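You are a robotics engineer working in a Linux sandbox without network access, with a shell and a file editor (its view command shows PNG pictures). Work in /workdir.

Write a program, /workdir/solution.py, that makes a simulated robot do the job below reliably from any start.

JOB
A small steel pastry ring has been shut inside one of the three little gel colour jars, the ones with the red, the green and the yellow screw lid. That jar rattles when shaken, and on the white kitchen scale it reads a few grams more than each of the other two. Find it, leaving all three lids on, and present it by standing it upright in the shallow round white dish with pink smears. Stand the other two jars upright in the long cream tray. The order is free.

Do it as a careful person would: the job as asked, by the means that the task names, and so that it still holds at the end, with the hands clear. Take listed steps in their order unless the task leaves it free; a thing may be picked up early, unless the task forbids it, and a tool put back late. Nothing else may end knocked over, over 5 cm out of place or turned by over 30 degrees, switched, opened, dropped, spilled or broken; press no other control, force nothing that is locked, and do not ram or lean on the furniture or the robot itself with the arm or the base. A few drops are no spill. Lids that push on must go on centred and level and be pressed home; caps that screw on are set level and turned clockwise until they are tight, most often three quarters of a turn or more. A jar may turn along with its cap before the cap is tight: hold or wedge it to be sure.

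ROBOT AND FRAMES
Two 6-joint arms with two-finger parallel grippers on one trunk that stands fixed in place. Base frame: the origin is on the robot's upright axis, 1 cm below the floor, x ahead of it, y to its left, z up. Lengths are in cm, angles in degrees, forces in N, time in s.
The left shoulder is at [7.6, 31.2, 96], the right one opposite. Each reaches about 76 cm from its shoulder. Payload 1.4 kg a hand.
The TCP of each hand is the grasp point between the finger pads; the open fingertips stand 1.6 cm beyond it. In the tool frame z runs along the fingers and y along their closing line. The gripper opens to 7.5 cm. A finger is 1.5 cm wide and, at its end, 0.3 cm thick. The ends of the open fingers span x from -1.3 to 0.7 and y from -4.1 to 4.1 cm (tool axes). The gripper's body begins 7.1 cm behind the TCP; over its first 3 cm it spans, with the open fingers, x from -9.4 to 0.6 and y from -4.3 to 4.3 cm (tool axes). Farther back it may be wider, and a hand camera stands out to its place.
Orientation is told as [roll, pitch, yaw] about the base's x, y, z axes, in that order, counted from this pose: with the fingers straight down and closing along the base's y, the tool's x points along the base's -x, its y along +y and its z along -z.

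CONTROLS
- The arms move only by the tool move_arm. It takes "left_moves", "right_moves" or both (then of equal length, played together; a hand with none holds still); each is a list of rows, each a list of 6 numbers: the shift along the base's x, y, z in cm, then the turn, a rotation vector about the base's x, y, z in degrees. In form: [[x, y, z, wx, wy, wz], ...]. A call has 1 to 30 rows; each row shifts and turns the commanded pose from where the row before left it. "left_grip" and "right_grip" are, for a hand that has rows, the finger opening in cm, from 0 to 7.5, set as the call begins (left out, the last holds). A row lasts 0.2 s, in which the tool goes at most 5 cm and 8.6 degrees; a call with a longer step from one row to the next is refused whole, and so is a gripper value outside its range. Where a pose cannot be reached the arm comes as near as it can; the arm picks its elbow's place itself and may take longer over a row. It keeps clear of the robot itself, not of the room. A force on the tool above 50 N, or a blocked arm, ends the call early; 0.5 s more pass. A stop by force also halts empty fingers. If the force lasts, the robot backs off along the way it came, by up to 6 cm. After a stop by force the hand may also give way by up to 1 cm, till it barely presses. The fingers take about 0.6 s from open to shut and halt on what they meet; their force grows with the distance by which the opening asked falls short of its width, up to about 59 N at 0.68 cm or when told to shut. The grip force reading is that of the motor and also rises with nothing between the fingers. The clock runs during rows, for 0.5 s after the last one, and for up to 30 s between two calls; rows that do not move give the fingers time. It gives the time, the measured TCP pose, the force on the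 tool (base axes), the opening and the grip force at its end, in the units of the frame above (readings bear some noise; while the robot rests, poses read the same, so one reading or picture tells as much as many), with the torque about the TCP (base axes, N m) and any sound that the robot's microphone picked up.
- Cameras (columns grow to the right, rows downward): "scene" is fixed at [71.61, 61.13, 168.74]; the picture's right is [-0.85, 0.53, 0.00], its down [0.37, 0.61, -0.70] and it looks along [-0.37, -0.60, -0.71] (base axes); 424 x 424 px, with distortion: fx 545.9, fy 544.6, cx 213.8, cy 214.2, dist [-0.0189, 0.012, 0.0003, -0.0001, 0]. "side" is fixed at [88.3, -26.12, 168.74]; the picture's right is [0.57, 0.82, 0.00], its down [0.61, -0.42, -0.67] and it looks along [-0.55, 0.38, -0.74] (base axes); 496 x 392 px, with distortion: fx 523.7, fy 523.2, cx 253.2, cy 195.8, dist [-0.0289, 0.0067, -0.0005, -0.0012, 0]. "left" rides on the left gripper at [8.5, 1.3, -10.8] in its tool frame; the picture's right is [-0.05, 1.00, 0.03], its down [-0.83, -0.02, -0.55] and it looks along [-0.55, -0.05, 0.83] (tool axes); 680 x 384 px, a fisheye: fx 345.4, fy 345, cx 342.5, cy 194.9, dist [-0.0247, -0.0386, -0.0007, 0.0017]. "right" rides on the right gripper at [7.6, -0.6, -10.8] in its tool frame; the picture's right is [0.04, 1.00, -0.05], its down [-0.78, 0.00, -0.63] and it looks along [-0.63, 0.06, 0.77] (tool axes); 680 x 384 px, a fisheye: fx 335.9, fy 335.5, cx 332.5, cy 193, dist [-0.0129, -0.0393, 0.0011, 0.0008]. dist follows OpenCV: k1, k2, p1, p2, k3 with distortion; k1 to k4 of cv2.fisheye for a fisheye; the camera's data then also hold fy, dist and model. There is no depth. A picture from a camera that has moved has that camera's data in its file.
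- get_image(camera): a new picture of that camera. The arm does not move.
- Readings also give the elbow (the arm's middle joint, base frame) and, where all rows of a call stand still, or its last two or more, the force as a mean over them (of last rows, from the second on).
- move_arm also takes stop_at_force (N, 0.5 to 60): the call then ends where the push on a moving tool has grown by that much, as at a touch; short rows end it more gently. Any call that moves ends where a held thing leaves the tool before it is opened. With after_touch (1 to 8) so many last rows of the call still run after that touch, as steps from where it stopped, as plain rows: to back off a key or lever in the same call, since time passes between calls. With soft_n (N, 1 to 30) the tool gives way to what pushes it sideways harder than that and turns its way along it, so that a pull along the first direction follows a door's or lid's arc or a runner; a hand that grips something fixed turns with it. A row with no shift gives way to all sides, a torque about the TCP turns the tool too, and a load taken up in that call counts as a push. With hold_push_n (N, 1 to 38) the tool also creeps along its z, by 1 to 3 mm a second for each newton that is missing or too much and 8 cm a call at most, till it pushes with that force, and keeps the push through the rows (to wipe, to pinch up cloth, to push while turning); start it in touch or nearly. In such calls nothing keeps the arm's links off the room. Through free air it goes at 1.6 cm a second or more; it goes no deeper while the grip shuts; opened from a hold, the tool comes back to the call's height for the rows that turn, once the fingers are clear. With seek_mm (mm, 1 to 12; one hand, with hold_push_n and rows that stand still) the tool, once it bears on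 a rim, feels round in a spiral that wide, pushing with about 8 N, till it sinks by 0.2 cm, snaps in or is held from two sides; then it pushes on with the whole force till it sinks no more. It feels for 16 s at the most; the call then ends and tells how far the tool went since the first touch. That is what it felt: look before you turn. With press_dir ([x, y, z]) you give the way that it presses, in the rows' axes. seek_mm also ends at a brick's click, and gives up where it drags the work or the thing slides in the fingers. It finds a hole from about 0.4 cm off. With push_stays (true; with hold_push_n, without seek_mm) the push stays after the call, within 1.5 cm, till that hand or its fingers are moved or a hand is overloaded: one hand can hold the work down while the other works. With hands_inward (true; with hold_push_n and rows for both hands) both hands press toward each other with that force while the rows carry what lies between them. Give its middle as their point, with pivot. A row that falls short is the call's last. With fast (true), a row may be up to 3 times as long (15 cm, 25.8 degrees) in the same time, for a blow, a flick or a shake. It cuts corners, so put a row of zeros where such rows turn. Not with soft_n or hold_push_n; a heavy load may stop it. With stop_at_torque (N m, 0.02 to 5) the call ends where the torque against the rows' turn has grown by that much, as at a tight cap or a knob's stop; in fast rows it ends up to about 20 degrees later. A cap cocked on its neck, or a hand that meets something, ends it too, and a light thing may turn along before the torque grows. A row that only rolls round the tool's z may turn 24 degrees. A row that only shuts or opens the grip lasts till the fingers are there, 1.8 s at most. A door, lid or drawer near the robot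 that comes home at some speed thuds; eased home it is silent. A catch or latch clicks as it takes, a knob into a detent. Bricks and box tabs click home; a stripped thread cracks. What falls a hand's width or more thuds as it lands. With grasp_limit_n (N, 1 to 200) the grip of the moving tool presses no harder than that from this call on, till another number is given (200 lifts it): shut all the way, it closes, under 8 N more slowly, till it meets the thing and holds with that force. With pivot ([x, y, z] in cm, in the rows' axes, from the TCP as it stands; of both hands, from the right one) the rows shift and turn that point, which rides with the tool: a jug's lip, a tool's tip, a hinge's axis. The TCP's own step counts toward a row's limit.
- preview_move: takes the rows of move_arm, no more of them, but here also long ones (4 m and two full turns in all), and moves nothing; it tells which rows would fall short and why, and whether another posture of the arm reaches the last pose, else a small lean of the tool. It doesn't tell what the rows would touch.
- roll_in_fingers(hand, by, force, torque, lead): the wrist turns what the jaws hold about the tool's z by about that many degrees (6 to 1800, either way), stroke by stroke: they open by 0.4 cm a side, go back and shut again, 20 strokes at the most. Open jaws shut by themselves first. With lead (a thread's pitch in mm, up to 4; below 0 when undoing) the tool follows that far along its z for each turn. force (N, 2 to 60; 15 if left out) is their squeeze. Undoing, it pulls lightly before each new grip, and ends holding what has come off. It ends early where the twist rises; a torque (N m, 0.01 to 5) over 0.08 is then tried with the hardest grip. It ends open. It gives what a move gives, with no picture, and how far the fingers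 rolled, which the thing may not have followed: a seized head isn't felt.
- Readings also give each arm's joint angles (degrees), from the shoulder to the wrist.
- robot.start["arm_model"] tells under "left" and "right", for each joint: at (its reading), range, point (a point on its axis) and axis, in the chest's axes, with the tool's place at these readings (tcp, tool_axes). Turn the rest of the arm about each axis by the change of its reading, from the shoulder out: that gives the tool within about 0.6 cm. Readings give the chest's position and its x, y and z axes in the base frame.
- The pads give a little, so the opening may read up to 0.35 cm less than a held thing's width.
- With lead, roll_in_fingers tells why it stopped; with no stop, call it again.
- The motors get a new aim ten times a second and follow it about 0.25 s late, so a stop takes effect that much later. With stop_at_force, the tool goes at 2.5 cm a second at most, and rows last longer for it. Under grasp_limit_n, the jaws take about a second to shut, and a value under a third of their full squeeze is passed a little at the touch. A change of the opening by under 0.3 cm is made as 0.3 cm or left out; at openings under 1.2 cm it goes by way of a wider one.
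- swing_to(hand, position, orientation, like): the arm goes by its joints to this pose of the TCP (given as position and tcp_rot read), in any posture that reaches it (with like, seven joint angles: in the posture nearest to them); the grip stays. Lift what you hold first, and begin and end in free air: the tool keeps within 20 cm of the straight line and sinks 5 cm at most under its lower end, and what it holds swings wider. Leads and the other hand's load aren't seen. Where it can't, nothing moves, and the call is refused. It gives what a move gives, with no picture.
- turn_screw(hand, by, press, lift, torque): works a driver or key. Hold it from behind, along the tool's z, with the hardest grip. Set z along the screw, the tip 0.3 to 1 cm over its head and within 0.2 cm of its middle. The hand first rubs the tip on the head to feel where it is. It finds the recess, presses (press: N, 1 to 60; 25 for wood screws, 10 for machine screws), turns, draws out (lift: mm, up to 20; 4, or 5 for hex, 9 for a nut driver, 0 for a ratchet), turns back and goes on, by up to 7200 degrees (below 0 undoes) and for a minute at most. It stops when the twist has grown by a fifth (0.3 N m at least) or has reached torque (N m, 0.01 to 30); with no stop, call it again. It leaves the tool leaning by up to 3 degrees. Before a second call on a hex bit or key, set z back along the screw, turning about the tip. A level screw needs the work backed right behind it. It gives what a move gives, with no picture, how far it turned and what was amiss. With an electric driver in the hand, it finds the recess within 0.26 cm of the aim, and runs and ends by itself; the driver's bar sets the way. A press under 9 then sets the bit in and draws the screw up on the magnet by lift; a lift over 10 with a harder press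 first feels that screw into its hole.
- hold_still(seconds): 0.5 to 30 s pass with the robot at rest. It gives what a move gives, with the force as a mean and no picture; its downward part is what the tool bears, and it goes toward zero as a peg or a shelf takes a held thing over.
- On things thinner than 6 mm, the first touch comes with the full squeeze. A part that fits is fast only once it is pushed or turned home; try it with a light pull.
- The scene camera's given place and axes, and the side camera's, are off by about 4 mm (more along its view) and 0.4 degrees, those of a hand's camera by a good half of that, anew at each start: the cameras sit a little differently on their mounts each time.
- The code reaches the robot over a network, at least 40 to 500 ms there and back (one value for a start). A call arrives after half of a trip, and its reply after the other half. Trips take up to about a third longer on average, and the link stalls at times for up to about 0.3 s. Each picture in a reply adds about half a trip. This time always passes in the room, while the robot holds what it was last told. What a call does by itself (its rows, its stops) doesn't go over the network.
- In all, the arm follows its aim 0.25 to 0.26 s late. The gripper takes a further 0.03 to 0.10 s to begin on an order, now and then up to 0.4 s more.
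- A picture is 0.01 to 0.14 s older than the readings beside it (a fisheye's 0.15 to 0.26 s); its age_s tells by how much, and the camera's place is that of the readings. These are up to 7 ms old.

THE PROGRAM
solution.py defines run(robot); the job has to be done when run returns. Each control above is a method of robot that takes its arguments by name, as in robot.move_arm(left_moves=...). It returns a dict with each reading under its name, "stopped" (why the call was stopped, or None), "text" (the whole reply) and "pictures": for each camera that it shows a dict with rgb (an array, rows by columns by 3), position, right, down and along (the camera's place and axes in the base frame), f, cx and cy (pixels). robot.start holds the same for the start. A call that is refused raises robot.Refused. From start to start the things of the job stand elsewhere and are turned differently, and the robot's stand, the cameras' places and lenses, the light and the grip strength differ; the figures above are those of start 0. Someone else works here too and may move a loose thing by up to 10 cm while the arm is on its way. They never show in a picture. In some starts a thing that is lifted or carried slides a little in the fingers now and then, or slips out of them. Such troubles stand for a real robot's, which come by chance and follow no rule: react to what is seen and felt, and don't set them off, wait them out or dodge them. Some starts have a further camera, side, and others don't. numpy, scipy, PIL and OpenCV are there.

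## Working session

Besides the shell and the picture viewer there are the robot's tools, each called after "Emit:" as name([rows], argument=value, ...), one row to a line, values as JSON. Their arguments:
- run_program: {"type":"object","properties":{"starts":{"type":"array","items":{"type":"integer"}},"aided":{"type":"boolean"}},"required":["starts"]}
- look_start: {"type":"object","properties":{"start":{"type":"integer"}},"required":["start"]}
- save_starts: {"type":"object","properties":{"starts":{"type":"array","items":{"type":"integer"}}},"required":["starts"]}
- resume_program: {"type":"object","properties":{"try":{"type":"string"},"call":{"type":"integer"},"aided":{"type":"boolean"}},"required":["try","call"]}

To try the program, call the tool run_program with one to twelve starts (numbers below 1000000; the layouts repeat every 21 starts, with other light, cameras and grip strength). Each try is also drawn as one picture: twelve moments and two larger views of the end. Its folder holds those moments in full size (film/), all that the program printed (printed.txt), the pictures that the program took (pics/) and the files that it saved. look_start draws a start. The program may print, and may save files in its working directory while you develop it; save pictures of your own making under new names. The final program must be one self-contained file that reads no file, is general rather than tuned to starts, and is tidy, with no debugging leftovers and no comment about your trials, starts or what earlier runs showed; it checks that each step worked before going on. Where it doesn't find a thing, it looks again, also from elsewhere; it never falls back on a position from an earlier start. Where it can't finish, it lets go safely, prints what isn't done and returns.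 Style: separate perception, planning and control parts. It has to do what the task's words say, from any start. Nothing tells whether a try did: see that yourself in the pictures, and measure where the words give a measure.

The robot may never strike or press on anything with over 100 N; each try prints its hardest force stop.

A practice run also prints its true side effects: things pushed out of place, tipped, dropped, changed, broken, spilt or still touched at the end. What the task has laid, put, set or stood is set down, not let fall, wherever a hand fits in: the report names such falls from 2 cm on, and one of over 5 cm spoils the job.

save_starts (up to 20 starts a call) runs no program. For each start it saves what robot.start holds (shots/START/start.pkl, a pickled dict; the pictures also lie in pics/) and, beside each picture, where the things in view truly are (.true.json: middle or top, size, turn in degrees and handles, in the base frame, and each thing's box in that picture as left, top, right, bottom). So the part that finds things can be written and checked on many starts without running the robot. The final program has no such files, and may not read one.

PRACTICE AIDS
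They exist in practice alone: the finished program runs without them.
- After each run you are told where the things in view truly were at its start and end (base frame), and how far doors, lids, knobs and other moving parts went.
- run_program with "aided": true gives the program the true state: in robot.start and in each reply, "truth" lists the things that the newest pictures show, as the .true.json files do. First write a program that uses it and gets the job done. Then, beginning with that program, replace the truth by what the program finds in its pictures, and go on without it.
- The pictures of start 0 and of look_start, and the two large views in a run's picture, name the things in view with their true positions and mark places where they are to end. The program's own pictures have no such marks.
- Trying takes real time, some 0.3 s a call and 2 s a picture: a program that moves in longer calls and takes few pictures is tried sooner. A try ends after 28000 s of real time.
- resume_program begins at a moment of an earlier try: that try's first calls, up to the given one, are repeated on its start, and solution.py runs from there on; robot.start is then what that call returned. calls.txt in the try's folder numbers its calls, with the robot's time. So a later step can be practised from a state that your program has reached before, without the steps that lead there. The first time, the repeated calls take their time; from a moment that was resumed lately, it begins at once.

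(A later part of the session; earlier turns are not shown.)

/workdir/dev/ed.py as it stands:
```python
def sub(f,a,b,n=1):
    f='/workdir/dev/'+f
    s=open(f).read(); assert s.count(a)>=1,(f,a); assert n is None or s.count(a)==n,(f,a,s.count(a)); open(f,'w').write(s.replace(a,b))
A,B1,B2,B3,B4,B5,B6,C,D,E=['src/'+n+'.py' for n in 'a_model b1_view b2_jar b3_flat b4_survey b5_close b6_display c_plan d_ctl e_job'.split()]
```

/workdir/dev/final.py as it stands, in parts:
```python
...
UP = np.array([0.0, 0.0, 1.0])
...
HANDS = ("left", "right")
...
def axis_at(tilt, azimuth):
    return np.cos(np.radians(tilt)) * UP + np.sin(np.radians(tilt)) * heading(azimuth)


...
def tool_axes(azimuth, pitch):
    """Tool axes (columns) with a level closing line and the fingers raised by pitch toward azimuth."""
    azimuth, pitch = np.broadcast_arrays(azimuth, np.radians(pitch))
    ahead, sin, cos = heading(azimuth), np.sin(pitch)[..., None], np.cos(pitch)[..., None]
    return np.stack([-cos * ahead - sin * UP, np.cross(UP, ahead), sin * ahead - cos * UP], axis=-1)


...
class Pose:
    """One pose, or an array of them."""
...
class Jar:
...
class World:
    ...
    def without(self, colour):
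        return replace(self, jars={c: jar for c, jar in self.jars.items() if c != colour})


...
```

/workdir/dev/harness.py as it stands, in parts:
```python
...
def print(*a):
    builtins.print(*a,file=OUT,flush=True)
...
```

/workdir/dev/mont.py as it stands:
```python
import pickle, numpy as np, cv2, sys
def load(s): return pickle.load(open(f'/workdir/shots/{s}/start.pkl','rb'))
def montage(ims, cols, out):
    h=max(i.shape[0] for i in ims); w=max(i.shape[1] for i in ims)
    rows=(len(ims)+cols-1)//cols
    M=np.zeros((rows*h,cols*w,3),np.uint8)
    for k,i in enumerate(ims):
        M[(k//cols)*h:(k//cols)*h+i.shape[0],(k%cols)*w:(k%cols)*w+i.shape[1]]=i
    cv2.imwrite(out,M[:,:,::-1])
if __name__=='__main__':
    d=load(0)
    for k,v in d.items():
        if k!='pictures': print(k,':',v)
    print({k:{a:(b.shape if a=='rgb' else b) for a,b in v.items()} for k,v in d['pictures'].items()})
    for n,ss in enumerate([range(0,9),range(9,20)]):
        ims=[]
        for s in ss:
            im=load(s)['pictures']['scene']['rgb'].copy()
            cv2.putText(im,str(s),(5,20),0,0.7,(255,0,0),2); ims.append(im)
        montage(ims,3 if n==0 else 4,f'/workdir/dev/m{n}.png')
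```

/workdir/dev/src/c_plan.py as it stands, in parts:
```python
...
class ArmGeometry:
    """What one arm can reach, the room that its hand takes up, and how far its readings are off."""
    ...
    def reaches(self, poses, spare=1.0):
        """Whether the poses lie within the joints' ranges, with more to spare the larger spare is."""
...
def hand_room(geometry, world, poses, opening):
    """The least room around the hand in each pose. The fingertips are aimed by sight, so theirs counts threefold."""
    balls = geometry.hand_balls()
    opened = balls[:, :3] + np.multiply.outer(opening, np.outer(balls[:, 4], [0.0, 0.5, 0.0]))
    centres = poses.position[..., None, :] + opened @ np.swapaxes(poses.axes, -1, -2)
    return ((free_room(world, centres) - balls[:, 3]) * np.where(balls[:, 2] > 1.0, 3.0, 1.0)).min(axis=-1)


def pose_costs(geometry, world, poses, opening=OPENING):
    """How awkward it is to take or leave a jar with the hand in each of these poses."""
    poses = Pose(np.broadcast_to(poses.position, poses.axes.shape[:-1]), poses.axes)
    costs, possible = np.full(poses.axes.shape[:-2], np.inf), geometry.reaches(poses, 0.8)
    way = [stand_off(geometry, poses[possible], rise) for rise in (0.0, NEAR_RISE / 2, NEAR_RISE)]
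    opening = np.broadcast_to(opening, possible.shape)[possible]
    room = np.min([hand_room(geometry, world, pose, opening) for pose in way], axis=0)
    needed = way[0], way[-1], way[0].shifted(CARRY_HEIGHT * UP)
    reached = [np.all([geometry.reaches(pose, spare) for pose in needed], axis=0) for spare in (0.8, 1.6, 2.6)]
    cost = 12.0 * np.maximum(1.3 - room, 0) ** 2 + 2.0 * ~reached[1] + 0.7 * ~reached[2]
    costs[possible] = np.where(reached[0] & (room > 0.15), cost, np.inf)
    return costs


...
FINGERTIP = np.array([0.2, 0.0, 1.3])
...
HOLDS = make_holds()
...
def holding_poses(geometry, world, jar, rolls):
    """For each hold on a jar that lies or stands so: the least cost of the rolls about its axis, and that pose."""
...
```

Emit:
run_program(starts=[20434,31418,47821,58301,69075,123467,234558,345670,456782,567897,678912,789131])

```text
start 20434: the program ran to its end; ended at 383 s after 376 calls; force stops 0; side effects: none; picture: runs/020_start20434/film.png
truly, at the start (base frame, cm): gel color jar middle [51.0, 7.8, 92.4], turned -103.0 degrees; pot tray top [40.4, 18.7, 90.6], turned -174.0 degrees; gel color jar middle [52.5, -1.6, 92.4], turned -80.0 degrees; gel color jar middle [51.6, -8.8, 92.4], turned -92.0 degrees; mixing dish middle [41.9, -3.0, 91.0], turned 74.0 degrees; pot tray middle [40.4, 18.7, 91.0], turned -174.0 degrees; kitchen scale tare button middle [42.4, -39.9, 92.2], slid to -0.0 (shut 0.0, open 0.2); teaspoon middle [46.4, -47.9, 91.0], turned 29.0 degrees; kitchen scale middle [46.9, -30.7, 91.2], turned -58.0 degrees; jar lid middle [51.0, 7.8, 94.3], turned -103.0 degrees; jar lid middle [52.5, -1.6, 94.3], turned -80.0 degrees
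truly, at the end (base frame, cm): gel color jar middle [45.6, 19.9, 92.8], turned -79.0 degrees; pot tray top [40.4, 18.7, 90.6], turned -174.0 degrees; gel color jar middle [36.1, 18.3, 92.8], turned -51.0 degrees; gel color jar middle [41.8, -2.9, 92.8], turned -82.0 degrees; mixing dish middle [42.2, -3.3, 91.0], turned 74.0 degrees; jar lid middle [36.1, 18.3, 94.7], turned -51.0 degrees; kitchen scale tare button middle [42.4, -39.9, 92.2], slid to -0.0 (shut 0.0, open 0.2); kitchen scale middle [46.9, -30.7, 91.2], turned -58.0 degrees; jar lid middle [45.6, 19.9, 94.7], turned -79.0 degrees; pot tray middle [40.4, 18.7, 91.0], turned -174.0 degrees; teaspoon middle [46.4, -47.9, 91.0], turned 29.0 degrees; jar lid middle [41.8, -2.9, 94.7], turned -82.0 degrees; top supply cabinet drawer middle [54.0, -23.4, 77.4], slid to 0.0 (shut 0.0, open 47.5)
truly, parts that move: kitchen scale tare button slides from 0 (shut) to 2 (open) mm: -0 at the start, -0 to -0 on the way, -0 at the end; top supply cabinet drawer slides from 0 (shut) to 475 (open) mm: 0 at the start, 0 to 0 on the way, 0 at the end; second supply cabinet drawer slides from 0 (shut) to 475 (open) mm: 0 at the start, 0 to 0 on the way, 0 at the end; right island cupboard door turns from 0 (shut) to 108 (open) degrees: 0 at the start, 0 to 0 on the way, 0 at the end
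The green jar weighs 53 g.
The yellow jar weighs 47 g.
The red jar weighs 48 g.
Done: the green jar stands in the dish, the other two in the tray.

start 31418: the program ran to its end; ended at 487 s after 380 calls; force stops 0; side effects: none; picture: runs/020_start31418/film.png
truly, at the start (base frame, cm): gel color jar middle [53.5, 5.4, 91.2], turned -105.0 degrees; pot tray top [41.3, 6.4, 89.4], turned -85.0 degrees; gel color jar middle [52.0, -3.2, 91.2], turned -84.0 degrees; gel color jar middle [53.7, -10.1, 91.2], turned -68.0 degrees; mixing dish middle [38.6, -13.0, 89.9], turned 110.0 degrees; kitchen scale tare button middle [43.3, -39.5, 91.1], slid to -0.0 (shut 0.0, open 0.2); kitchen scale middle [51.0, -32.8, 90.0], turned -82.0 degrees; top supply cabinet drawer middle [57.9, -25.4, 76.3], slid to 0.0 (shut 0.0, open 47.5); jar lid middle [53.7, -10.1, 93.1], turned -68.0 degrees; teaspoon middle [54.2, -52.9, 89.9], turned 7.0 degrees; jar lid middle [52.0, -3.2, 93.1], turned -84.0 degrees; pot tray middle [41.3, 6.4, 89.8], turned -85.0 degrees; second supply cabinet drawer middle [57.9, -25.4, 62.1], slid to 0.0 (shut 0.0, open 47.5); wide brush middle [73.9, -20.9, 89.8], turned 91.0 degrees; jar lid middle [53.5, 5.4, 93.1], turned -105.0 degrees
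truly, at the end (base frame, cm): gel color jar middle [40.7, 11.8, 91.6], turned -90.0 degrees; pot tray top [41.3, 6.5, 89.4], turned -85.0 degrees; gel color jar middle [41.6, 2.4, 91.6], turned -83.0 degrees; gel color jar middle [39.0, -13.3, 91.6], turned -63.0 degrees; mixing dish middle [38.6, -13.0, 89.9], turned 110.0 degrees; kitchen scale tare button middle [43.3, -39.5, 91.1], slid to -0.0 (shut 0.0, open 0.2); jar lid middle [39.0, -13.3, 93.5], turned -63.0 degrees; kitchen scale middle [51.0, -32.8, 90.0], turned -82.0 degrees; jar lid middle [40.7, 11.8, 93.5], turned -90.0 degrees; teaspoon middle [54.2, -52.9, 89.9], turned 7.0 degrees; pot tray middle [41.3, 6.5, 89.8], turned -85.0 degrees; jar lid middle [41.6, 2.4, 93.5], turned -83.0 degrees
truly, parts that move: kitchen scale tare button slides from 0 (shut) to 2 (open) mm: -0 at the start, -0 to -0 on the way, -0 at the end; top supply cabinet drawer slides from 0 (shut) to 475 (open) mm: 0 at the start, 0 to 0 on the way, 0 at the end; second supply cabinet drawer slides from 0 (shut) to 475 (open) mm: 0 at the start, 0 to 0 on the way, 0 at the end; right island cupboard door turns from 0 (shut) to 108 (open) degrees: 0 at the start, 0 to 0 on the way, 0 at the end
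The green jar weighs 53 g.
The yellow jar weighs 47 g.
The red jar weighs 47 g.
Done: the green jar stands in the dish, the other two in the tray.

start 47821: the program ran to its end; ended at 408 s after 374 calls; force stops 0; side effects: none; picture: runs/020_start47821/film.png
truly, at the start (base frame, cm): gel color jar middle [57.8, 5.8, 91.4], turned -73.0 degrees; pot tray top [45.6, 6.6, 89.6], turned 73.0 degrees; gel color jar middle [57.9, -1.1, 91.4], turned -93.0 degrees; gel color jar middle [56.3, -9.8, 91.4], turned -99.0 degrees; mixing dish middle [44.2, -11.5, 90.0], turned 172.0 degrees; kitchen scale tare button middle [42.4, -37.7, 91.2], slid to -0.0 (shut 0.0, open 0.2); kitchen scale middle [52.1, -34.5, 90.2], turned -104.0 degrees; pot tray middle [45.6, 6.6, 90.0], turned 73.0 degrees; jar lid middle [56.3, -9.8, 93.3], turned -99.0 degrees; top supply cabinet drawer middle [61.2, -25.3, 76.4], slid to 0.0 (shut 0.0, open 47.5); teaspoon middle [51.7, -52.9, 90.0], turned -18.0 degrees; jar lid middle [57.8, 5.8, 93.3], turned -73.0 degrees; bag of sugar middle [52.4, 37.3, 57.7], turned -105.0 degrees; jar lid middle [57.9, -1.1, 93.3], turned -93.0 degrees; second supply cabinet drawer middle [61.2, -25.3, 62.2], slid to 0.0 (shut 0.0, open 47.5); right island cupboard door middle [40.7, 18.0, 49.9], turned to 0.0 degrees (shut 0.0, open 108.0)
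truly, at the end (base frame, cm): gel color jar middle [47.0, 10.3, 91.8], turned -63.0 degrees; pot tray top [45.6, 6.6, 89.6], turned 73.0 degrees; gel color jar middle [44.1, 2.1, 91.8], turned -84.0 degrees; gel color jar middle [43.9, -10.9, 91.8], turned -97.0 degrees; mixing dish middle [44.4, -11.4, 90.0], turned 172.0 degrees; kitchen scale tare button middle [42.4, -37.7, 91.2], slid to -0.0 (shut 0.0, open 0.2); kitchen scale middle [52.1, -34.5, 90.2], turned -104.0 degrees; jar lid middle [43.9, -10.9, 93.7], turned -97.0 degrees; jar lid middle [47.0, 10.3, 93.7], turned -63.0 degrees; teaspoon middle [51.7, -52.9, 90.0], turned -18.0 degrees; pot tray middle [45.6, 6.6, 90.0], turned 73.0 degrees; jar lid middle [44.1, 2.1, 93.7], turned -84.0 degrees
truly, parts that move: kitchen scale tare button slides from 0 (shut) to 2 (open) mm: -0 at the start, -0 to -0 on the way, -0 at the end; top supply cabinet drawer slides from 0 (shut) to 475 (open) mm: 0 at the start, 0 to 0 on the way, 0 at the end; second supply cabinet drawer slides from 0 (shut) to 475 (open) mm: 0 at the start, 0 to 0 on the way, 0 at the end; right island cupboard door turns from 0 (shut) to 108 (open) degrees: 0 at the start, 0 to 0 on the way, 0 at the end
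The green jar weighs 53 g.
The yellow jar weighs 48 g.
The red jar weighs 47 g.
Done: the green jar stands in the dish, the other two in the tray.

start 58301: the program ran to its end; ended at 344 s after 361 calls; force stops 0; side effects: none; picture: runs/020_start58301/film.png
truly, at the start (base frame, cm): gel color jar middle [56.3, -1.6, 92.3], turned -78.0 degrees; pot tray top [43.4, 17.6, 90.5], turned -86.0 degrees; gel color jar middle [54.8, 7.0, 92.3], turned -103.0 degrees; gel color jar middle [57.0, 15.2, 92.3], turned -81.0 degrees; mixing dish middle [46.3, 0.2, 90.9], turned 14.0 degrees; kitchen scale tare button middle [42.7, -29.8, 92.1], slid to -0.0 (shut 0.0, open 0.2); pot tray middle [43.4, 17.6, 90.9], turned -86.0 degrees; kitchen scale middle [50.9, -23.7, 91.1], turned -86.0 degrees; jar lid middle [57.0, 15.2, 94.2], turned -81.0 degrees; jar lid middle [54.8, 7.0, 94.2], turned -103.0 degrees; teaspoon middle [57.2, -44.1, 90.9], turned 11.0 degrees; top supply cabinet drawer middle [61.7, -15.8, 77.3], slid to 0.0 (shut 0.0, open 47.5); jar lid middle [56.3, -1.6, 94.2], turned -78.0 degrees; right island cupboard door middle [38.5, 26.1, 50.8], turned to 0.0 degrees (shut 0.0, open 108.0); second supply cabinet drawer middle [61.7, -15.8, 63.1], slid to 0.0 (shut 0.0, open 47.5)
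truly, at the end (base frame, cm): gel color jar middle [43.6, 13.1, 92.7], turned -58.0 degrees; pot tray top [43.4, 17.6, 90.5], turned -86.0 degrees; gel color jar middle [42.8, 20.5, 92.7], turned -91.0 degrees; gel color jar middle [45.5, -0.4, 92.7], turned -74.0 degrees; mixing dish middle [46.5, 0.3, 90.9], turned 14.0 degrees; kitchen scale tare button middle [42.7, -29.8, 92.1], slid to -0.0 (shut 0.0, open 0.2); jar lid middle [42.8, 20.5, 94.6], turned -91.0 degrees; pot tray middle [43.4, 17.6, 90.9], turned -86.0 degrees; jar lid middle [43.6, 13.1, 94.6], turned -58.0 degrees; kitchen scale middle [50.9, -23.7, 91.1], turned -86.0 degrees; teaspoon middle [57.2, -44.1, 90.9], turned 11.0 degrees; jar lid middle [45.5, -0.4, 94.6], turned -74.0 degrees
truly, parts that move: kitchen scale tare button slides from 0 (shut) to 2 (open) mm: -0 at the start, -0 to -0 on the way, -0 at the end; top supply cabinet drawer slides from 0 (shut) to 475 (open) mm: 0 at the start, 0 to 0 on the way, 0 at the end; right island cupboard door turns from 0 (shut) to 108 (open) degrees: 0 at the start, 0 to 0 on the way, 0 at the end; second supply cabinet drawer slides from 0 (shut) to 475 (open) mm: 0 at the start, 0 to 0 on the way, 0 at the end
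The red jar weighs 43 g.
The yellow jar weighs 43 g.
The green jar weighs 49 g.
Done: the green jar stands in the dish, the other two in the tray.

start 69075: the program ran to its end; ended at 487 s after 451 calls; force stops 0; side effects: none; picture: runs/020_start69075/film.png
truly, at the start (base frame, cm): gel color jar middle [54.7, 17.8, 92.4], turned -85.0 degrees; pot tray top [44.2, 21.4, 90.6], turned 91.0 degrees; gel color jar middle [55.6, 5.5, 92.4], turned -96.0 degrees; gel color jar middle [55.4, -5.1, 92.4], turned -102.0 degrees; mixing dish middle [46.9, -3.7, 91.0], turned -91.0 degrees; pot tray middle [44.2, 21.4, 91.0], turned 91.0 degrees; kitchen scale tare button middle [48.0, -19.7, 92.2], slid to -0.0 (shut 0.0, open 0.2); teaspoon middle [49.2, -40.3, 91.0], turned -44.0 degrees; jar lid middle [54.7, 17.8, 94.3], turned -85.0 degrees; kitchen scale middle [57.8, -22.3, 91.2], turned -138.0 degrees; jar lid middle [55.6, 5.5, 94.3], turned -96.0 degrees; top supply cabinet drawer middle [61.3, -16.0, 77.4], slid to 0.0 (shut 0.0, open 47.5); jar lid middle [55.4, -5.1, 94.3], turned -102.0 degrees; right island cupboard door middle [38.4, 26.1, 50.9], turned to 0.0 degrees (shut 0.0, open 108.0); second supply cabinet drawer middle [61.3, -16.0, 63.2], slid to 0.0 (shut 0.0, open 47.5)
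truly, at the end (base frame, cm): gel color jar middle [44.3, 26.2, 92.8], turned -77.0 degrees; pot tray top [44.2, 21.4, 90.6], turned 91.0 degrees; gel color jar middle [44.2, 17.3, 92.8], turned -81.0 degrees; gel color jar middle [47.0, -3.7, 92.8], turned -101.0 degrees; mixing dish middle [46.9, -3.7, 91.0], turned -91.0 degrees; jar lid middle [44.3, 26.2, 94.7], turned -77.0 degrees; jar lid middle [44.2, 17.3, 94.7], turned -81.0 degrees; pot tray middle [44.2, 21.4, 91.0], turned 91.0 degrees; kitchen scale tare button middle [48.0, -19.7, 92.2], slid to -0.0 (shut 0.0, open 0.2); teaspoon middle [49.2, -40.3, 91.0], turned -44.0 degrees; kitchen scale middle [57.8, -22.3, 91.2], turned -138.0 degrees; jar lid middle [47.0, -3.7, 94.7], turned -101.0 degrees
truly, parts that move: kitchen scale tare button slides from 0 (shut) to 2 (open) mm: -0 at the start, -0 to -0 on the way, -0 at the end; top supply cabinet drawer slides from 0 (shut) to 475 (open) mm: 0 at the start, 0 to 0 on the way, 0 at the end; right island cupboard door turns from 0 (shut) to 108 (open) degrees: 0 at the start, 0 to 0 on the way, 0 at the end; second supply cabinet drawer slides from 0 (shut) to 475 (open) mm: 0 at the start, 0 to 0 on the way, 0 at the end
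The green jar weighs 51 g.
The yellow jar weighs 45 g.
The red jar weighs 46 g.
Done: the green jar stands in the dish, the other two in the tray.

start 123467: the program ran to its end; ended at 438 s after 360 calls; force stops 0; side effects: none; picture: runs/020_start123467/film.png
truly, at the start (base frame, cm): gel color jar middle [50.9, -4.1, 93.1], turned -91.0 degrees; pot tray top [40.1, 7.6, 91.3], turned -94.0 degrees; gel color jar middle [52.1, 7.7, 93.1], turned -98.0 degrees; gel color jar middle [50.2, -12.1, 93.1], turned -78.0 degrees; mixing dish middle [40.2, -11.9, 91.7], turned 68.0 degrees; kitchen scale tare button middle [33.0, -37.7, 92.9], slid to -0.0 (shut 0.0, open 0.2); teaspoon middle [40.2, -52.5, 91.7], turned 1.0 degrees; kitchen scale middle [42.4, -33.9, 91.9], turned -101.0 degrees; pot tray middle [40.1, 7.6, 91.7], turned -94.0 degrees; jar lid middle [52.1, 7.7, 95.0], turned -98.0 degrees; jar lid middle [50.9, -4.1, 95.0], turned -91.0 degrees; jar lid middle [50.2, -12.1, 95.0], turned -78.0 degrees; top supply cabinet drawer middle [54.5, -26.3, 78.1], slid to 0.0 (shut 0.0, open 47.5)
truly, at the end (base frame, cm): gel color jar middle [39.5, 2.8, 93.5], turned -78.0 degrees; pot tray top [40.1, 7.6, 91.3], turned -94.0 degrees; gel color jar middle [40.4, 12.0, 93.5], turned -87.0 degrees; gel color jar middle [39.8, -12.1, 93.5], turned -74.0 degrees; mixing dish middle [40.2, -11.9, 91.7], turned 68.0 degrees; kitchen scale tare button middle [33.0, -37.7, 92.9], slid to -0.0 (shut 0.0, open 0.2); kitchen scale middle [42.4, -33.9, 91.9], turned -101.0 degrees; teaspoon middle [40.2, -52.5, 91.7], turned 1.0 degrees; jar lid middle [39.8, -12.1, 95.4], turned -74.0 degrees; jar lid middle [40.4, 12.0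, 95.4], turned -87.0 degrees; pot tray middle [40.1, 7.6, 91.7], turned -94.0 degrees; jar lid middle [39.5, 2.8, 95.4], turned -78.0 degrees; top supply cabinet drawer middle [54.5, -26.3, 78.1], slid to 0.0 (shut 0.0, open 47.5)
truly, parts that move: kitchen scale tare button slides from 0 (shut) to 2 (open) mm: -0 at the start, -0 to -0 on the way, -0 at the end; top supply cabinet drawer slides from 0 (shut) to 475 (open) mm: 0 at the start, 0 to 0 on the way, 0 at the end; second supply cabinet drawer slides from 0 (shut) to 475 (open) mm: 0 at the start, 0 to 0 on the way, 0 at the end; wooden turntable turns from 0 (shut) to 360 (open) degrees: -0 at the start, -0 to -0 on the way, -0 at the end; right island cupboard door turns from 0 (shut) to 108 (open) degrees: 0 at the start, 0 to 0 on the way, 0 at the end
The green jar weighs 52 g.
The red jar weighs 45 g.
The yellow jar weighs 45 g.
Done: the green jar stands in the dish, the other two in the tray.

start 234558: the program ran to its end; ended at 300 s after 305 calls; force stops 0; side effects: none; picture: runs/020_start234558/film.png
truly, at the start (base frame, cm): gel color jar middle [51.3, -19.8, 91.4], turned -96.0 degrees; pot tray top [40.4, 9.9, 89.6], turned 97.0 degrees; gel color jar middle [53.7, 0.1, 91.4], turned -107.0 degrees; gel color jar middle [54.7, -10.3, 91.4], turned -113.0 degrees; mixing dish middle [41.7, -13.1, 90.1], turned 101.0 degrees; kitchen scale tare button middle [34.5, -37.8, 91.3], slid to -0.0 (shut 0.0, open 0.2); pot tray middle [40.4, 9.9, 90.0], turned 97.0 degrees; teaspoon middle [42.4, -51.2, 90.1], turned 31.0 degrees; kitchen scale middle [43.6, -33.3, 90.2], turned -96.0 degrees; bag of sugar middle [50.6, 30.8, 57.8], turned -79.0 degrees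; jar lid middle [53.7, 0.1, 93.3], turned -107.0 degrees; jar lid middle [51.3, -19.8, 93.3], turned -96.0 degrees; left island cupboard door middle [41.8, 42.2, 49.9], turned to 0.0 degrees (shut 0.0, open 108.0); right island cupboard door middle [39.3, 13.5, 49.9], turned to 0.0 degrees (shut 0.0, open 108.0); top supply cabinet drawer middle [55.4, -31.7, 76.5], slid to 0.0 (shut 0.0, open 47.5)
truly, at the end (base frame, cm): gel color jar middle [40.9, 3.1, 91.8], turned -61.0 degrees; pot tray top [40.4, 9.9, 89.6], turned 97.0 degrees; gel color jar middle [39.8, 15.4, 91.8], turned -85.0 degrees; gel color jar middle [41.2, -13.3, 91.8], turned -109.0 degrees; mixing dish middle [41.7, -13.1, 90.1], turned 101.0 degrees; kitchen scale tare button middle [34.5, -37.8, 91.3], slid to -0.0 (shut 0.0, open 0.2); kitchen scale middle [43.6, -33.3, 90.2], turned -96.0 degrees; jar lid middle [39.8, 15.4, 93.7], turned -85.0 degrees; teaspoon middle [42.4, -51.2, 90.1], turned 31.0 degrees; jar lid middle [41.2, -13.3, 93.7], turned -109.0 degrees; pot tray middle [40.4, 9.9, 90.0], turned 97.0 degrees; jar lid middle [40.9, 3.1, 93.7], turned -61.0 degrees
truly, parts that move: kitchen scale tare button slides from 0 (shut) to 2 (open) mm: -0 at the start, -0 to -0 on the way, -0 at the end; left island cupboard door turns from 0 (shut) to 108 (open) degrees: 0 at the start, 0 to 0 on the way, 0 at the end; right island cupboard door turns from 0 (shut) to 108 (open) degrees: 0 at the start, 0 to 0 on the way, 0 at the end; top supply cabinet drawer slides from 0 (shut) to 475 (open) mm: 0 at the start, 0 to 0 on the way, 0 at the end; second supply cabinet drawer slides from 0 (shut) to 475 (open) mm: 0 at the start, 0 to 0 on the way, 0 at the end
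The red jar weighs 44 g.
The green jar weighs 49 g.
The yellow jar weighs 44 g.
Done: the green jar stands in the dish, the other two in the tray.

start 345670: the program ran to its end; ended at 311 s after 327 calls; force stops 0; side effects: none; picture: runs/020_start345670/film.png
truly, at the start (base frame, cm): gel color jar middle [58.5, 10.6, 91.1], turned -77.0 degrees; pot tray top [46.8, 15.7, 89.3], turned -86.0 degrees; gel color jar middle [57.0, -13.1, 91.1], turned -86.0 degrees; gel color jar middle [57.5, -0.7, 91.1], turned -96.0 degrees; mixing dish middle [47.2, -4.8, 89.7], turned 51.0 degrees; kitchen scale tare button middle [44.2, -32.0, 90.9], slid to -0.0 (shut 0.0, open 0.2); pot tray middle [46.8, 15.7, 89.7], turned -86.0 degrees; kitchen scale middle [54.1, -29.5, 89.9], turned -109.0 degrees; jar lid middle [57.0, -13.1, 93.0], turned -86.0 degrees; teaspoon middle [56.1, -48.5, 89.7], turned 8.0 degrees; top supply cabinet drawer middle [61.5, -24.8, 76.1], slid to 0.0 (shut 0.0, open 47.5); jar lid middle [58.5, 10.6, 93.0], turned -77.0 degrees; jar lid middle [57.5, -0.7, 93.0], turned -96.0 degrees; second supply cabinet drawer middle [61.5, -24.8, 62.0], slid to 0.0 (shut 0.0, open 47.5); right island cupboard door middle [42.8, 19.3, 49.6], turned to 0.0 degrees (shut 0.0, open 108.0); wide brush middle [75.2, -18.2, 89.6], turned 76.0 degrees
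truly, at the end (base frame, cm): gel color jar middle [46.2, 20.6, 91.5], turned -53.0 degrees; pot tray top [47.3, 16.4, 89.3], turned -86.0 degrees; gel color jar middle [47.2, 11.2, 91.5], turned -59.0 degrees; gel color jar middle [46.7, -4.9, 91.5], turned -97.0 degrees; mixing dish middle [47.6, -4.5, 89.7], turned 51.0 degrees; kitchen scale tare button middle [44.2, -32.0, 90.9], slid to -0.0 (shut 0.0, open 0.2); jar lid middle [46.2, 20.6, 93.4], turned -53.0 degrees; kitchen scale middle [54.1, -29.5, 89.9], turned -109.0 degrees; pot tray middle [47.3, 16.4, 89.7], turned -86.0 degrees; jar lid middle [47.2, 11.2, 93.4], turned -59.0 degrees; teaspoon middle [56.1, -48.5, 89.7], turned 8.0 degrees; jar lid middle [46.7, -4.9, 93.4], turned -97.0 degrees
truly, parts that move: kitchen scale tare button slides from 0 (shut) to 2 (open) mm: -0 at the start, -0 to -0 on the way, -0 at the end; top supply cabinet drawer slides from 0 (shut) to 475 (open) mm: 0 at the start, 0 to 0 on the way, 0 at the end; second supply cabinet drawer slides from 0 (shut) to 475 (open) mm: 0 at the start, 0 to 0 on the way, 0 at the end; right island cupboard door turns from 0 (shut) to 108 (open) degrees: 0 at the start, 0 to 0 on the way, 0 at the end
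The yellow jar weighs 46 g.
The green jar weighs 53 g.
The red jar weighs 47 g.
Done: the green jar stands in the dish, the other two in the tray.

start 456782: the program ran to its end; ended at 494 s after 352 calls; force stops 0; side effects: none; picture: runs/020_start456782/film.png
truly, at the start (base frame, cm): gel color jar middle [57.7, -7.5, 92.7], turned -109.0 degrees; pot tray top [47.5, 14.6, 90.9], turned 80.0 degrees; gel color jar middle [57.5, 16.9, 92.7], turned -79.0 degrees; gel color jar middle [56.2, 3.7, 92.7], turned -106.0 degrees; mixing dish middle [46.0, -3.4, 91.3], turned -111.0 degrees; kitchen scale tare button middle [42.8, -30.6, 92.5], slid to -0.0 (shut 0.0, open 0.2); kitchen scale middle [50.9, -24.4, 91.5], turned -85.0 degrees; pot tray middle [47.5, 14.6, 91.3], turned 80.0 degrees; teaspoon middle [51.0, -43.8, 91.3], turned 25.0 degrees; jar lid middle [57.5, 16.9, 94.6], turned -79.0 degrees; top supply cabinet drawer middle [60.7, -18.0, 77.7], slid to 0.0 (shut 0.0, open 47.5); jar lid middle [57.7, -7.5, 94.6], turned -109.0 degrees; jar lid middle [56.2, 3.7, 94.6], turned -106.0 degrees; right island cupboard door middle [42.8, 26.5, 51.2], turned to 0.0 degrees (shut 0.0, open 108.0); second supply cabinet drawer middle [60.7, -18.0, 63.5], slid to 0.0 (shut 0.0, open 47.5); wide brush middle [75.2, -14.4, 91.2], turned 112.0 degrees
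truly, at the end (base frame, cm): gel color jar middle [46.6, 9.8, 93.1], turned -88.0 degrees; pot tray top [47.5, 14.6, 90.9], turned 80.0 degrees; gel color jar middle [48.4, 18.6, 93.1], turned -83.0 degrees; gel color jar middle [45.8, -3.7, 93.1], turned -106.0 degrees; mixing dish middle [46.0, -3.4, 91.3], turned -111.0 degrees; kitchen scale tare button middle [42.8, -30.6, 92.5], slid to -0.0 (shut 0.0, open 0.2); jar lid middle [48.4, 18.6, 95.0], turned -83.0 degrees; kitchen scale middle [50.9, -24.4, 91.5], turned -85.0 degrees; teaspoon middle [51.0, -43.8, 91.3], turned 25.0 degrees; pot tray middle [47.5, 14.6, 91.3], turned 80.0 degrees; jar lid middle [46.6, 9.8, 95.0], turned -88.0 degrees; jar lid middle [45.8, -3.7, 95.0], turned -106.0 degrees
truly, parts that move: kitchen scale tare button slides from 0 (shut) to 2 (open) mm: -0 at the start, -0 to -0 on the way, -0 at the end; top supply cabinet drawer slides from 0 (shut) to 475 (open) mm: 0 at the start, 0 to 0 on the way, 0 at the end; right island cupboard door turns from 0 (shut) to 108 (open) degrees: 0 at the start, 0 to 0 on the way, 0 at the end; second supply cabinet drawer slides from 0 (shut) to 475 (open) mm: 0 at the start, 0 to 0 on the way, 0 at the end
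The red jar weighs 47 g.
The green jar weighs 54 g.
The yellow jar weighs 47 g.
Done: the green jar stands in the dish, the other two in the tray.

start 567897: the program ran to its end; ended at 281 s after 133 calls; force stops 0; side effects: gel red tipped; picture: runs/020_start567897/film.png
truly, at the start (base frame, cm): gel color jar middle [65.9, -5.6, 93.0], turned -99.0 degrees; pot tray top [53.9, 17.9, 91.2], turned 99.0 degrees; gel color jar middle [67.9, 15.2, 93.0], turned -77.0 degrees; gel color jar middle [65.9, 3.7, 93.0], turned -94.0 degrees; mixing dish middle [52.4, -7.2, 91.6], turned 156.0 degrees; pot tray middle [53.9, 17.9, 91.6], turned 99.0 degrees; kitchen scale tare button middle [59.9, -31.5, 92.8], slid to -0.0 (shut 0.0, open 0.2); kitchen scale middle [66.7, -23.9, 91.8], turned -75.0 degrees; teaspoon middle [62.0, -47.3, 91.6], turned 8.0 degrees; jar lid middle [67.9, 15.2, 94.9], turned -77.0 degrees; top supply cabinet drawer middle [71.9, -18.8, 78.0], slid to 0.0 (shut 0.0, open 47.5); jar lid middle [65.9, -5.6, 94.9], turned -99.0 degrees; jar lid middle [65.9, 3.7, 94.9], turned -94.0 degrees; right island cupboard door middle [50.7, 24.1, 51.5], turned to 0.0 degrees (shut 0.0, open 108.0); second supply cabinet drawer middle [71.9, -18.8, 63.8], slid to 0.0 (shut 0.0, open 47.5); left island cupboard door middle [49.8, 52.9, 51.5], turned to 0.0 degrees (shut 0.0, open 108.0)
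truly, at the end (base frame, cm): gel color jar middle [70.0, -6.7, 92.6], turned -23.0 degrees; pot tray top [53.9, 17.9, 91.2], turned 99.0 degrees; gel color jar middle [67.9, 15.2, 93.0], turned -77.0 degrees; gel color jar middle [65.9, 3.7, 93.0], turned -94.0 degrees; mixing dish middle [52.4, -7.2, 91.6], turned 156.0 degrees; pot tray middle [53.9, 17.9, 91.6], turned 99.0 degrees; kitchen scale tare button middle [59.9, -31.5, 92.8], slid to -0.0 (shut 0.0, open 0.2); teaspoon middle [62.0, -47.3, 91.6], turned 8.0 degrees
truly, parts that move: kitchen scale tare button slides from 0 (shut) to 2 (open) mm: -0 at the start, -0 to -0 on the way, -0 at the end; top supply cabinet drawer slides from 0 (shut) to 475 (open) mm: 0 at the start, 0 to 0 on the way, 0 at the end; right island cupboard door turns from 0 (shut) to 108 (open) degrees: 0 at the start, 0 to 0 on the way, 0 at the end; second supply cabinet drawer slides from 0 (shut) to 475 (open) mm: 0 at the start, 0 to 0 on the way, 0 at the end; left island cupboard door turns from 0 (shut) to 108 (open) degrees: 0 at the start, 0 to 0 on the way, 0 at the end
Setback: the right arm stopped short (stopped in row 3 (right hand): the held thing left the tool; the commanded pose is now the measured one).
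Setback: no hand gets at the fallen red jar.
Setback: no hand gets at the fallen red jar.
Setback: no hand gets at the fallen red jar.
Setback: no hand gets at the fallen red jar.
Setback: no hand gets at the fallen red jar.
Setback: no hand gets at the fallen red jar.
Setback: no hand gets at the fallen red jar.
Setback: no hand gets at the fallen red jar.
Setback: no hand gets at the fallen red jar.
Setback: no hand gets at the fallen red jar.
Setback: no hand gets at the fallen red jar.
Setback: no hand gets at the fallen red jar.
Setback: no hand gets at the fallen red jar.
Setback: no hand gets at the fallen red jar.
Setback: no hand gets at the fallen red jar.
Setback: no hand gets at the fallen red jar.
Setback: no hand gets at the fallen red jar.
Setback: no hand gets at the fallen red jar.
Setback: no hand gets at the fallen red jar.
Setback: no hand gets at the fallen red jar.
Setback: no hand gets at the fallen red jar.
Setback: no hand gets at the fallen red jar.
Setback: no hand gets at the fallen red jar.
Setback: no hand gets at the fallen red jar.
Not done: the jar with the ring isn't found, and the jars aren't sorted.

start 678912: the program ran to its end; ended at 408 s after 305 calls; force stops 0; side effects: none; picture: runs/020_start678912/film.png
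truly, at the start (base frame, cm): gel color jar middle [54.1, -7.7, 91.3], turned -75.0 degrees; pot tray top [46.0, 12.3, 89.5], turned -95.0 degrees; gel color jar middle [54.9, 1.8, 91.3], turned -92.0 degrees; gel color jar middle [56.5, 10.7, 91.3], turned -80.0 degrees; mixing dish middle [45.3, -7.3, 89.9], turned -21.0 degrees; kitchen scale tare button middle [38.6, -31.7, 91.1], slid to -0.0 (shut 0.0, open 0.2); kitchen scale middle [46.9, -25.7, 90.1], turned -87.0 degrees; pot tray middle [46.0, 12.3, 89.9], turned -95.0 degrees; teaspoon middle [51.3, -44.5, 89.9], turned -71.0 degrees; top supply cabinet drawer middle [58.2, -22.3, 76.3], slid to 0.0 (shut 0.0, open 47.5); jar lid middle [56.5, 10.7, 93.2], turned -80.0 degrees; jar lid middle [54.1, -7.7, 93.2], turned -75.0 degrees; jar lid middle [54.9, 1.8, 93.2], turned -92.0 degrees; second supply cabinet drawer middle [58.2, -22.3, 62.1], slid to 0.0 (shut 0.0, open 47.5); right island cupboard door middle [39.3, 21.7, 49.8], turned to 0.0 degrees (shut 0.0, open 108.0); wide brush middle [73.1, -21.2, 89.8], turned 110.0 degrees
truly, at the end (base frame, cm): gel color jar middle [46.0, 7.5, 91.7], turned -59.0 degrees; pot tray top [46.0, 12.3, 89.5], turned -95.0 degrees; gel color jar middle [46.6, 16.1, 91.7], turned -79.0 degrees; gel color jar middle [44.9, -7.4, 91.7], turned -103.0 degrees; mixing dish middle [45.3, -7.3, 89.9], turned -21.0 degrees; kitchen scale tare button middle [38.6, -31.7, 91.1], slid to -0.0 (shut 0.0, open 0.2); kitchen scale middle [46.9, -25.7, 90.1], turned -87.0 degrees; jar lid middle [46.6, 16.1, 93.6], turned -79.0 degrees; teaspoon middle [51.3, -44.5, 89.9], turned -71.0 degrees; jar lid middle [44.9, -7.4, 93.6], turned -103.0 degrees; pot tray middle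 [46.0, 12.3, 89.9], turned -95.0 degrees; jar lid middle [46.0, 7.5, 93.6], turned -59.0 degrees
truly, parts that move: kitchen scale tare button slides from 0 (shut) to 2 (open) mm: -0 at the start, -0 to -0 on the way, -0 at the end; top supply cabinet drawer slides from 0 (shut) to 475 (open) mm: 0 at the start, 0 to 0 on the way, 0 at the end; second supply cabinet drawer slides from 0 (shut) to 475 (open) mm: 0 at the start, 0 to 0 on the way, 0 at the end; right island cupboard door turns from 0 (shut) to 108 (open) degrees: 0 at the start, 0 to 0 on the way, 0 at the end
The red jar weighs 46 g.
The yellow jar weighs 45 g.
The green jar weighs 50 g.
Done: the green jar stands in the dish, the other two in the tray.

start 789131: the program ran to its end; ended at 474 s after 387 calls; force stops 0; side effects: none; picture: runs/020_start789131/film.png
truly, at the start (base frame, cm): gel color jar middle [53.3, 14.9, 92.8], turned -85.0 degrees; pot tray top [41.8, 11.1, 91.0], turned 100.0 degrees; gel color jar middle [53.2, 1.7, 92.8], turned -103.0 degrees; gel color jar middle [55.5, -8.4, 92.8], turned -73.0 degrees; mixing dish middle [41.4, -6.9, 91.5], turned 84.0 degrees; kitchen scale tare button middle [45.7, -24.5, 92.6], slid to -0.0 (shut 0.0, open 0.2); kitchen scale middle [55.8, -25.9, 91.6], turned -131.0 degrees; teaspoon middle [57.6, -43.4, 91.4], turned -37.0 degrees; top supply cabinet drawer middle [60.6, -19.5, 77.9], slid to 0.0 (shut 0.0, open 47.5); jar lid middle [55.5, -8.4, 94.7], turned -73.0 degrees; jar lid middle [53.2, 1.7, 94.7], turned -103.0 degrees; second supply cabinet drawer middle [60.6, -19.5, 63.7], slid to 0.0 (shut 0.0, open 47.5); pot tray middle [41.8, 11.1, 91.4], turned 100.0 degrees; jar lid middle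 [53.3, 14.9, 94.7], turned -85.0 degrees; wide brush middle [73.6, -14.0, 91.4], turned 96.0 degrees
truly, at the end (base frame, cm): gel color jar middle [41.0, 15.5, 93.2], turned -82.0 degrees; pot tray top [41.9, 11.1, 91.0], turned 100.0 degrees; gel color jar middle [42.4, 6.4, 93.2], turned -90.0 degrees; gel color jar middle [41.0, -6.4, 93.2], turned -68.0 degrees; mixing dish middle [41.6, -7.1, 91.5], turned 84.0 degrees; kitchen scale tare button middle [45.7, -24.5, 92.6], slid to -0.0 (shut 0.0, open 0.2); jar lid middle [41.0, 15.5, 95.1], turned -82.0 degrees; pot tray middle [41.9, 11.1, 91.4], turned 100.0 degrees; kitchen scale middle [55.8, -25.9, 91.6], turned -131.0 degrees; jar lid middle [41.0, -6.4, 95.1], turned -68.0 degrees; jar lid middle [42.4, 6.4, 95.1], turned -90.0 degrees; teaspoon middle [57.6, -43.4, 91.4], turned -37.0 degrees
truly, parts that move: kitchen scale tare button slides from 0 (shut) to 2 (open) mm: -0 at the start, -0 to -0 on the way, -0 at the end; top supply cabinet drawer slides from 0 (shut) to 475 (open) mm: 0 at the start, 0 to 0 on the way, 0 at the end; second supply cabinet drawer slides from 0 (shut) to 475 (open) mm: 0 at the start, 0 to 0 on the way, 0 at the end; right island cupboard door turns from 0 (shut) to 108 (open) degrees: 0 at the start, 0 to 0 on the way, 0 at the end
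The green jar weighs 49 g.
The yellow jar weighs 44 g.
The red jar weighs 43 g.
Done: the green jar stands in the dish, the other two in the tray.
```

View /workdir/runs/020_start567897/film.png

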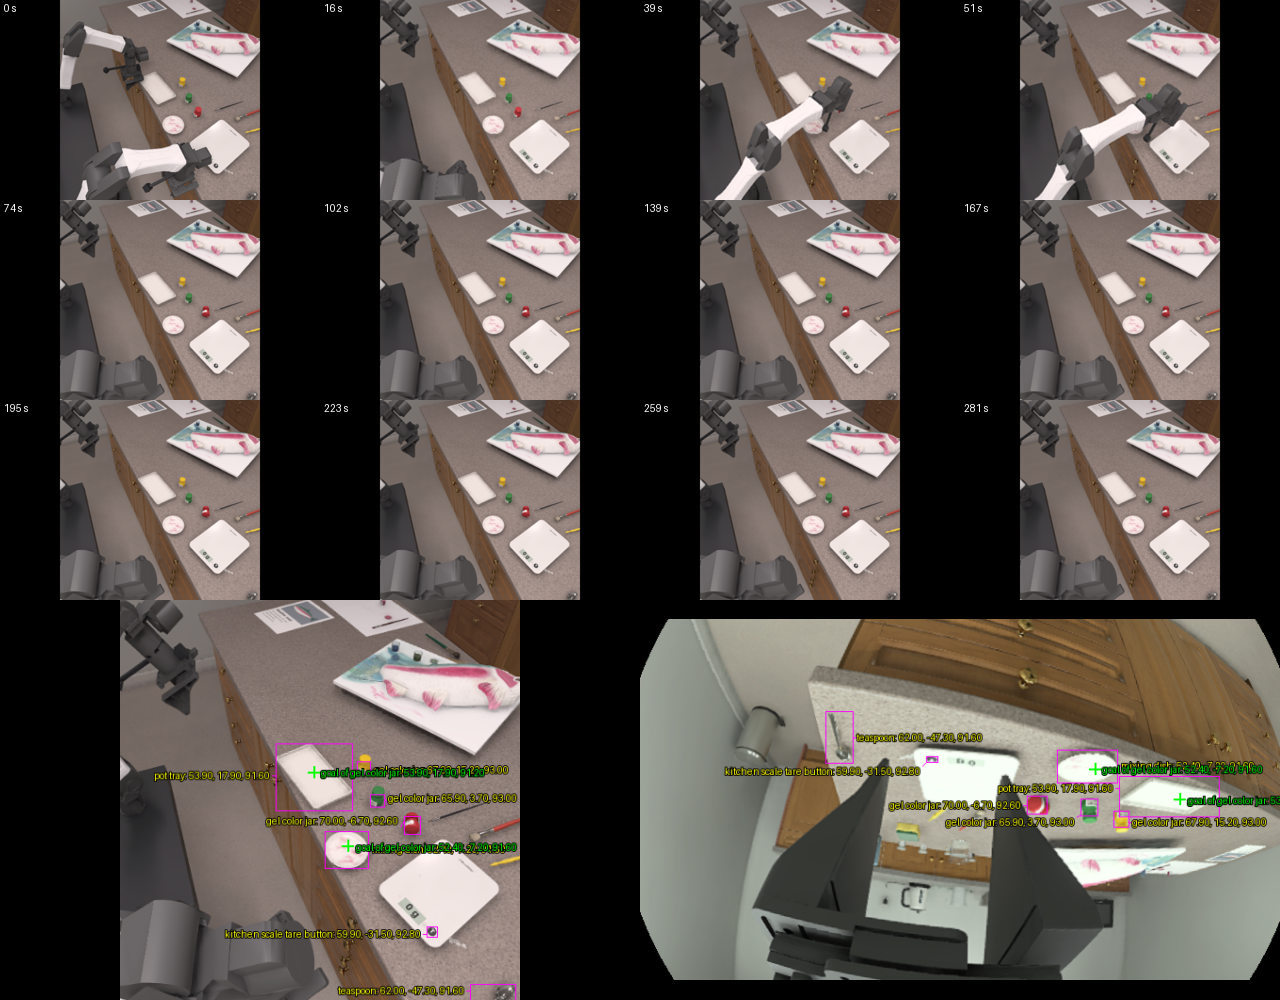

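```bash
cd /workdir/dev; sed -n 14,34p ../runs/020_start567897/calls.txt | cut -c1-150; python3 - <<'E'
exec(open('/workdir/dev/lib.py').read())
W=pickle.load(open('worlds.pkl','rb'));run,st,w=[x for x in W if x[0].endswith('15')][0]
g=ArmGeometry(st,'right');print(g.base,g.shoulder,g.links,g.tcp_offset,g.ranges.tolist(),w.counter,g.lens)
print('dist',np.linalg.norm(np.array([70,-6.7])-g.base[:2]))
for spare in (0.8,0.15):
  for pitch in (44,50,56,62,68,74,80):
    r=np.arange(50,85,0.1);ax=tool_axes(np.zeros_like(r),pitch);pos=g.base+np.outer(r,[1,0,0])+(w.counter+2.2)*UP-ax@FINGERTIP
    ok=g.reaches(Pose(pos,ax),spare);print(spare,pitch,'tip reach %.1f'%r[ok].max(),'room %.1f'%hand_room(g,World(w.counter),Pose(pos[0],ax[0]),5.4))
E
```

```text
14 24.5 s get_image
15 27.2 s move_arm
16 27.6 s get_image
17 29.1 s move_arm
18 30.8 s move_arm
19 31.2 s get_image
20 32.7 s move_arm
21 33.8 s move_arm
22 34.9 s move_arm
23 37.1 s move_arm
24 39.0 s move_arm
25 39.5 s get_image
26 40.2 s get_image
27 40.9 s get_image
28 41.7 s get_image
29 45.6 s move_arm
30 48.4 s move_arm
31 50.0 s move_arm
32 51.5 s move_arm
33 55.0 s move_arm
34 55.4 s get_image
[  6.   -29.99   0.  ] [ 2.000025 96.      ] [np.float64(26.394775998291777), np.float64(25.230015854136916), np.float64(7.403061111077458)] [4.39867112e+00 1.02333267e-03 1.66229369e+01] [[-88.0, 118.0], [2.0, 175.0], [-88.0, 88.0], [2.0, 178.0], [-118.0, 118.0]] 90.69440120548357 [  7.81774034  -1.40079099 -10.89483917]
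dist 68.10597697706127
0.8 44 tip reach 64.1 room 2.5
0.8 50 tip reach 66.8 room 2.5
0.8 56 tip reach 69.4 room 1.0
0.8 62 tip reach 71.7 room -0.7
0.8 68 tip reach 73.8 room -2.3
0.8 74 tip reach 75.6 room -3.8
0.8 80 tip reach 77.0 room -5.4
0.15 44 tip reach 64.4 room 2.5
0.15 50 tip reach 67.2 room 2.5
0.15 56 tip reach 69.7 room 1.0
0.15 62 tip reach 72.1 room -0.7
0.15 68 tip reach 74.1 room -2.3
0.15 74 tip reach 75.9 room -3.8
0.15 80 tip reach 77.3 room -5.4
```

```bash
cd /workdir/dev; ls ../runs/020_start567897/pics | tail -8; cat > tf.py <<'E'
exec(open('/workdir/dev/lib.py').read())
W=pickle.load(open('worlds.pkl','rb'));run,st,w=[x for x in W if x[0].endswith('15')][0]
G={h:ArmGeometry(st,h) for h in HANDS};o=w.without('red')
for x in (66,67,68,69,70,71,72,73):
    row=[]
    for az in range(0,360,20):
        best=np.inf
        for askew in (0,-12,12,-24,24):
            j=Jar(np.array([x,-6.7,w.counter+1.65]),axis_at(94.,float(az+askew)))
            best=min(best,(holding_poses(G['right'],o,j,(0.,-10.,10.))[0]+HOLDS.costs).min()+(askew/10)**2)
        row.append(best)
    print(x,' '.join('%3.0f'%b for b in row))
E
python3 tf.py; cp src/c_plan.py c_plan.bak; python3 - <<'X'
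exec(open('/workdir/dev/ed.py').read())
sub(C,"""+ 2.0 * ~reached[1] + 0.7 * ~reached[2]
    costs[possible] = np.where(reached[0] & (room > 0.15), cost, np.inf)""","""+ 10.0 * ~reached[0] + 2.0 * ~reached[1] + 0.7 * ~reached[2]
    costs[possible] = np.where(room > 0.15, cost, np.inf)""")
X
python3 tf.py
```

```text
137_scene.json
137_scene.png
138_right.json
138_right.png
139_left.json
139_left.png
140_side.json
140_side.png
66   4   2   3   8   9   5   2   8   8   3   1   2   8   9   5   2   8   8
67   8   4   3  12  15   8   2   8  15   6   3   2  12  12   8   2   8  14
68   8   5   4  21  14   9   6  11   9   7   5   3  18  14  11   5  11  14
69   7   9   7  27 inf  11  16  21 inf   7   8   6  25 inf  11  16  21  20
70  11   9  10 inf inf  19  22  23 inf  11  10   7 inf inf  19  22  23 inf
71  13  21  17 inf inf inf inf inf inf inf inf  10 inf inf inf inf inf inf
72  27  21  29 inf inf inf inf inf inf inf inf inf inf inf inf inf inf inf
73 inf inf inf inf inf inf inf inf inf inf inf inf inf inf inf inf inf inf
66   4   2   3   8   9   5   2   8   8   3   1   2   8   9   5   2   8   8
67   8   4   3  12  15   8   2   8  15   6   3   2  12  12   8   2   8  14
68   8   5   4  20  14   9   6  11   9   7   5   3  18  14  11   5  11  14
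69   7   9   7  24  27  11  16  21  17   7   8   6  25  27  11  16  21  19
70  11   9  10 inf inf  19  22  23 inf  11  10   7 inf inf  19  22  23  32
71  13  18  17 inf inf  29  29  33 inf  23  20  10 inf inf  29  29  34 inf
72  23  18  29 inf  43  31  31  35 inf  23  17  24 inf  43  31  31  35 inf
73  39  33  39 inf inf inf inf inf inf inf inf inf inf inf inf inf inf inf
```

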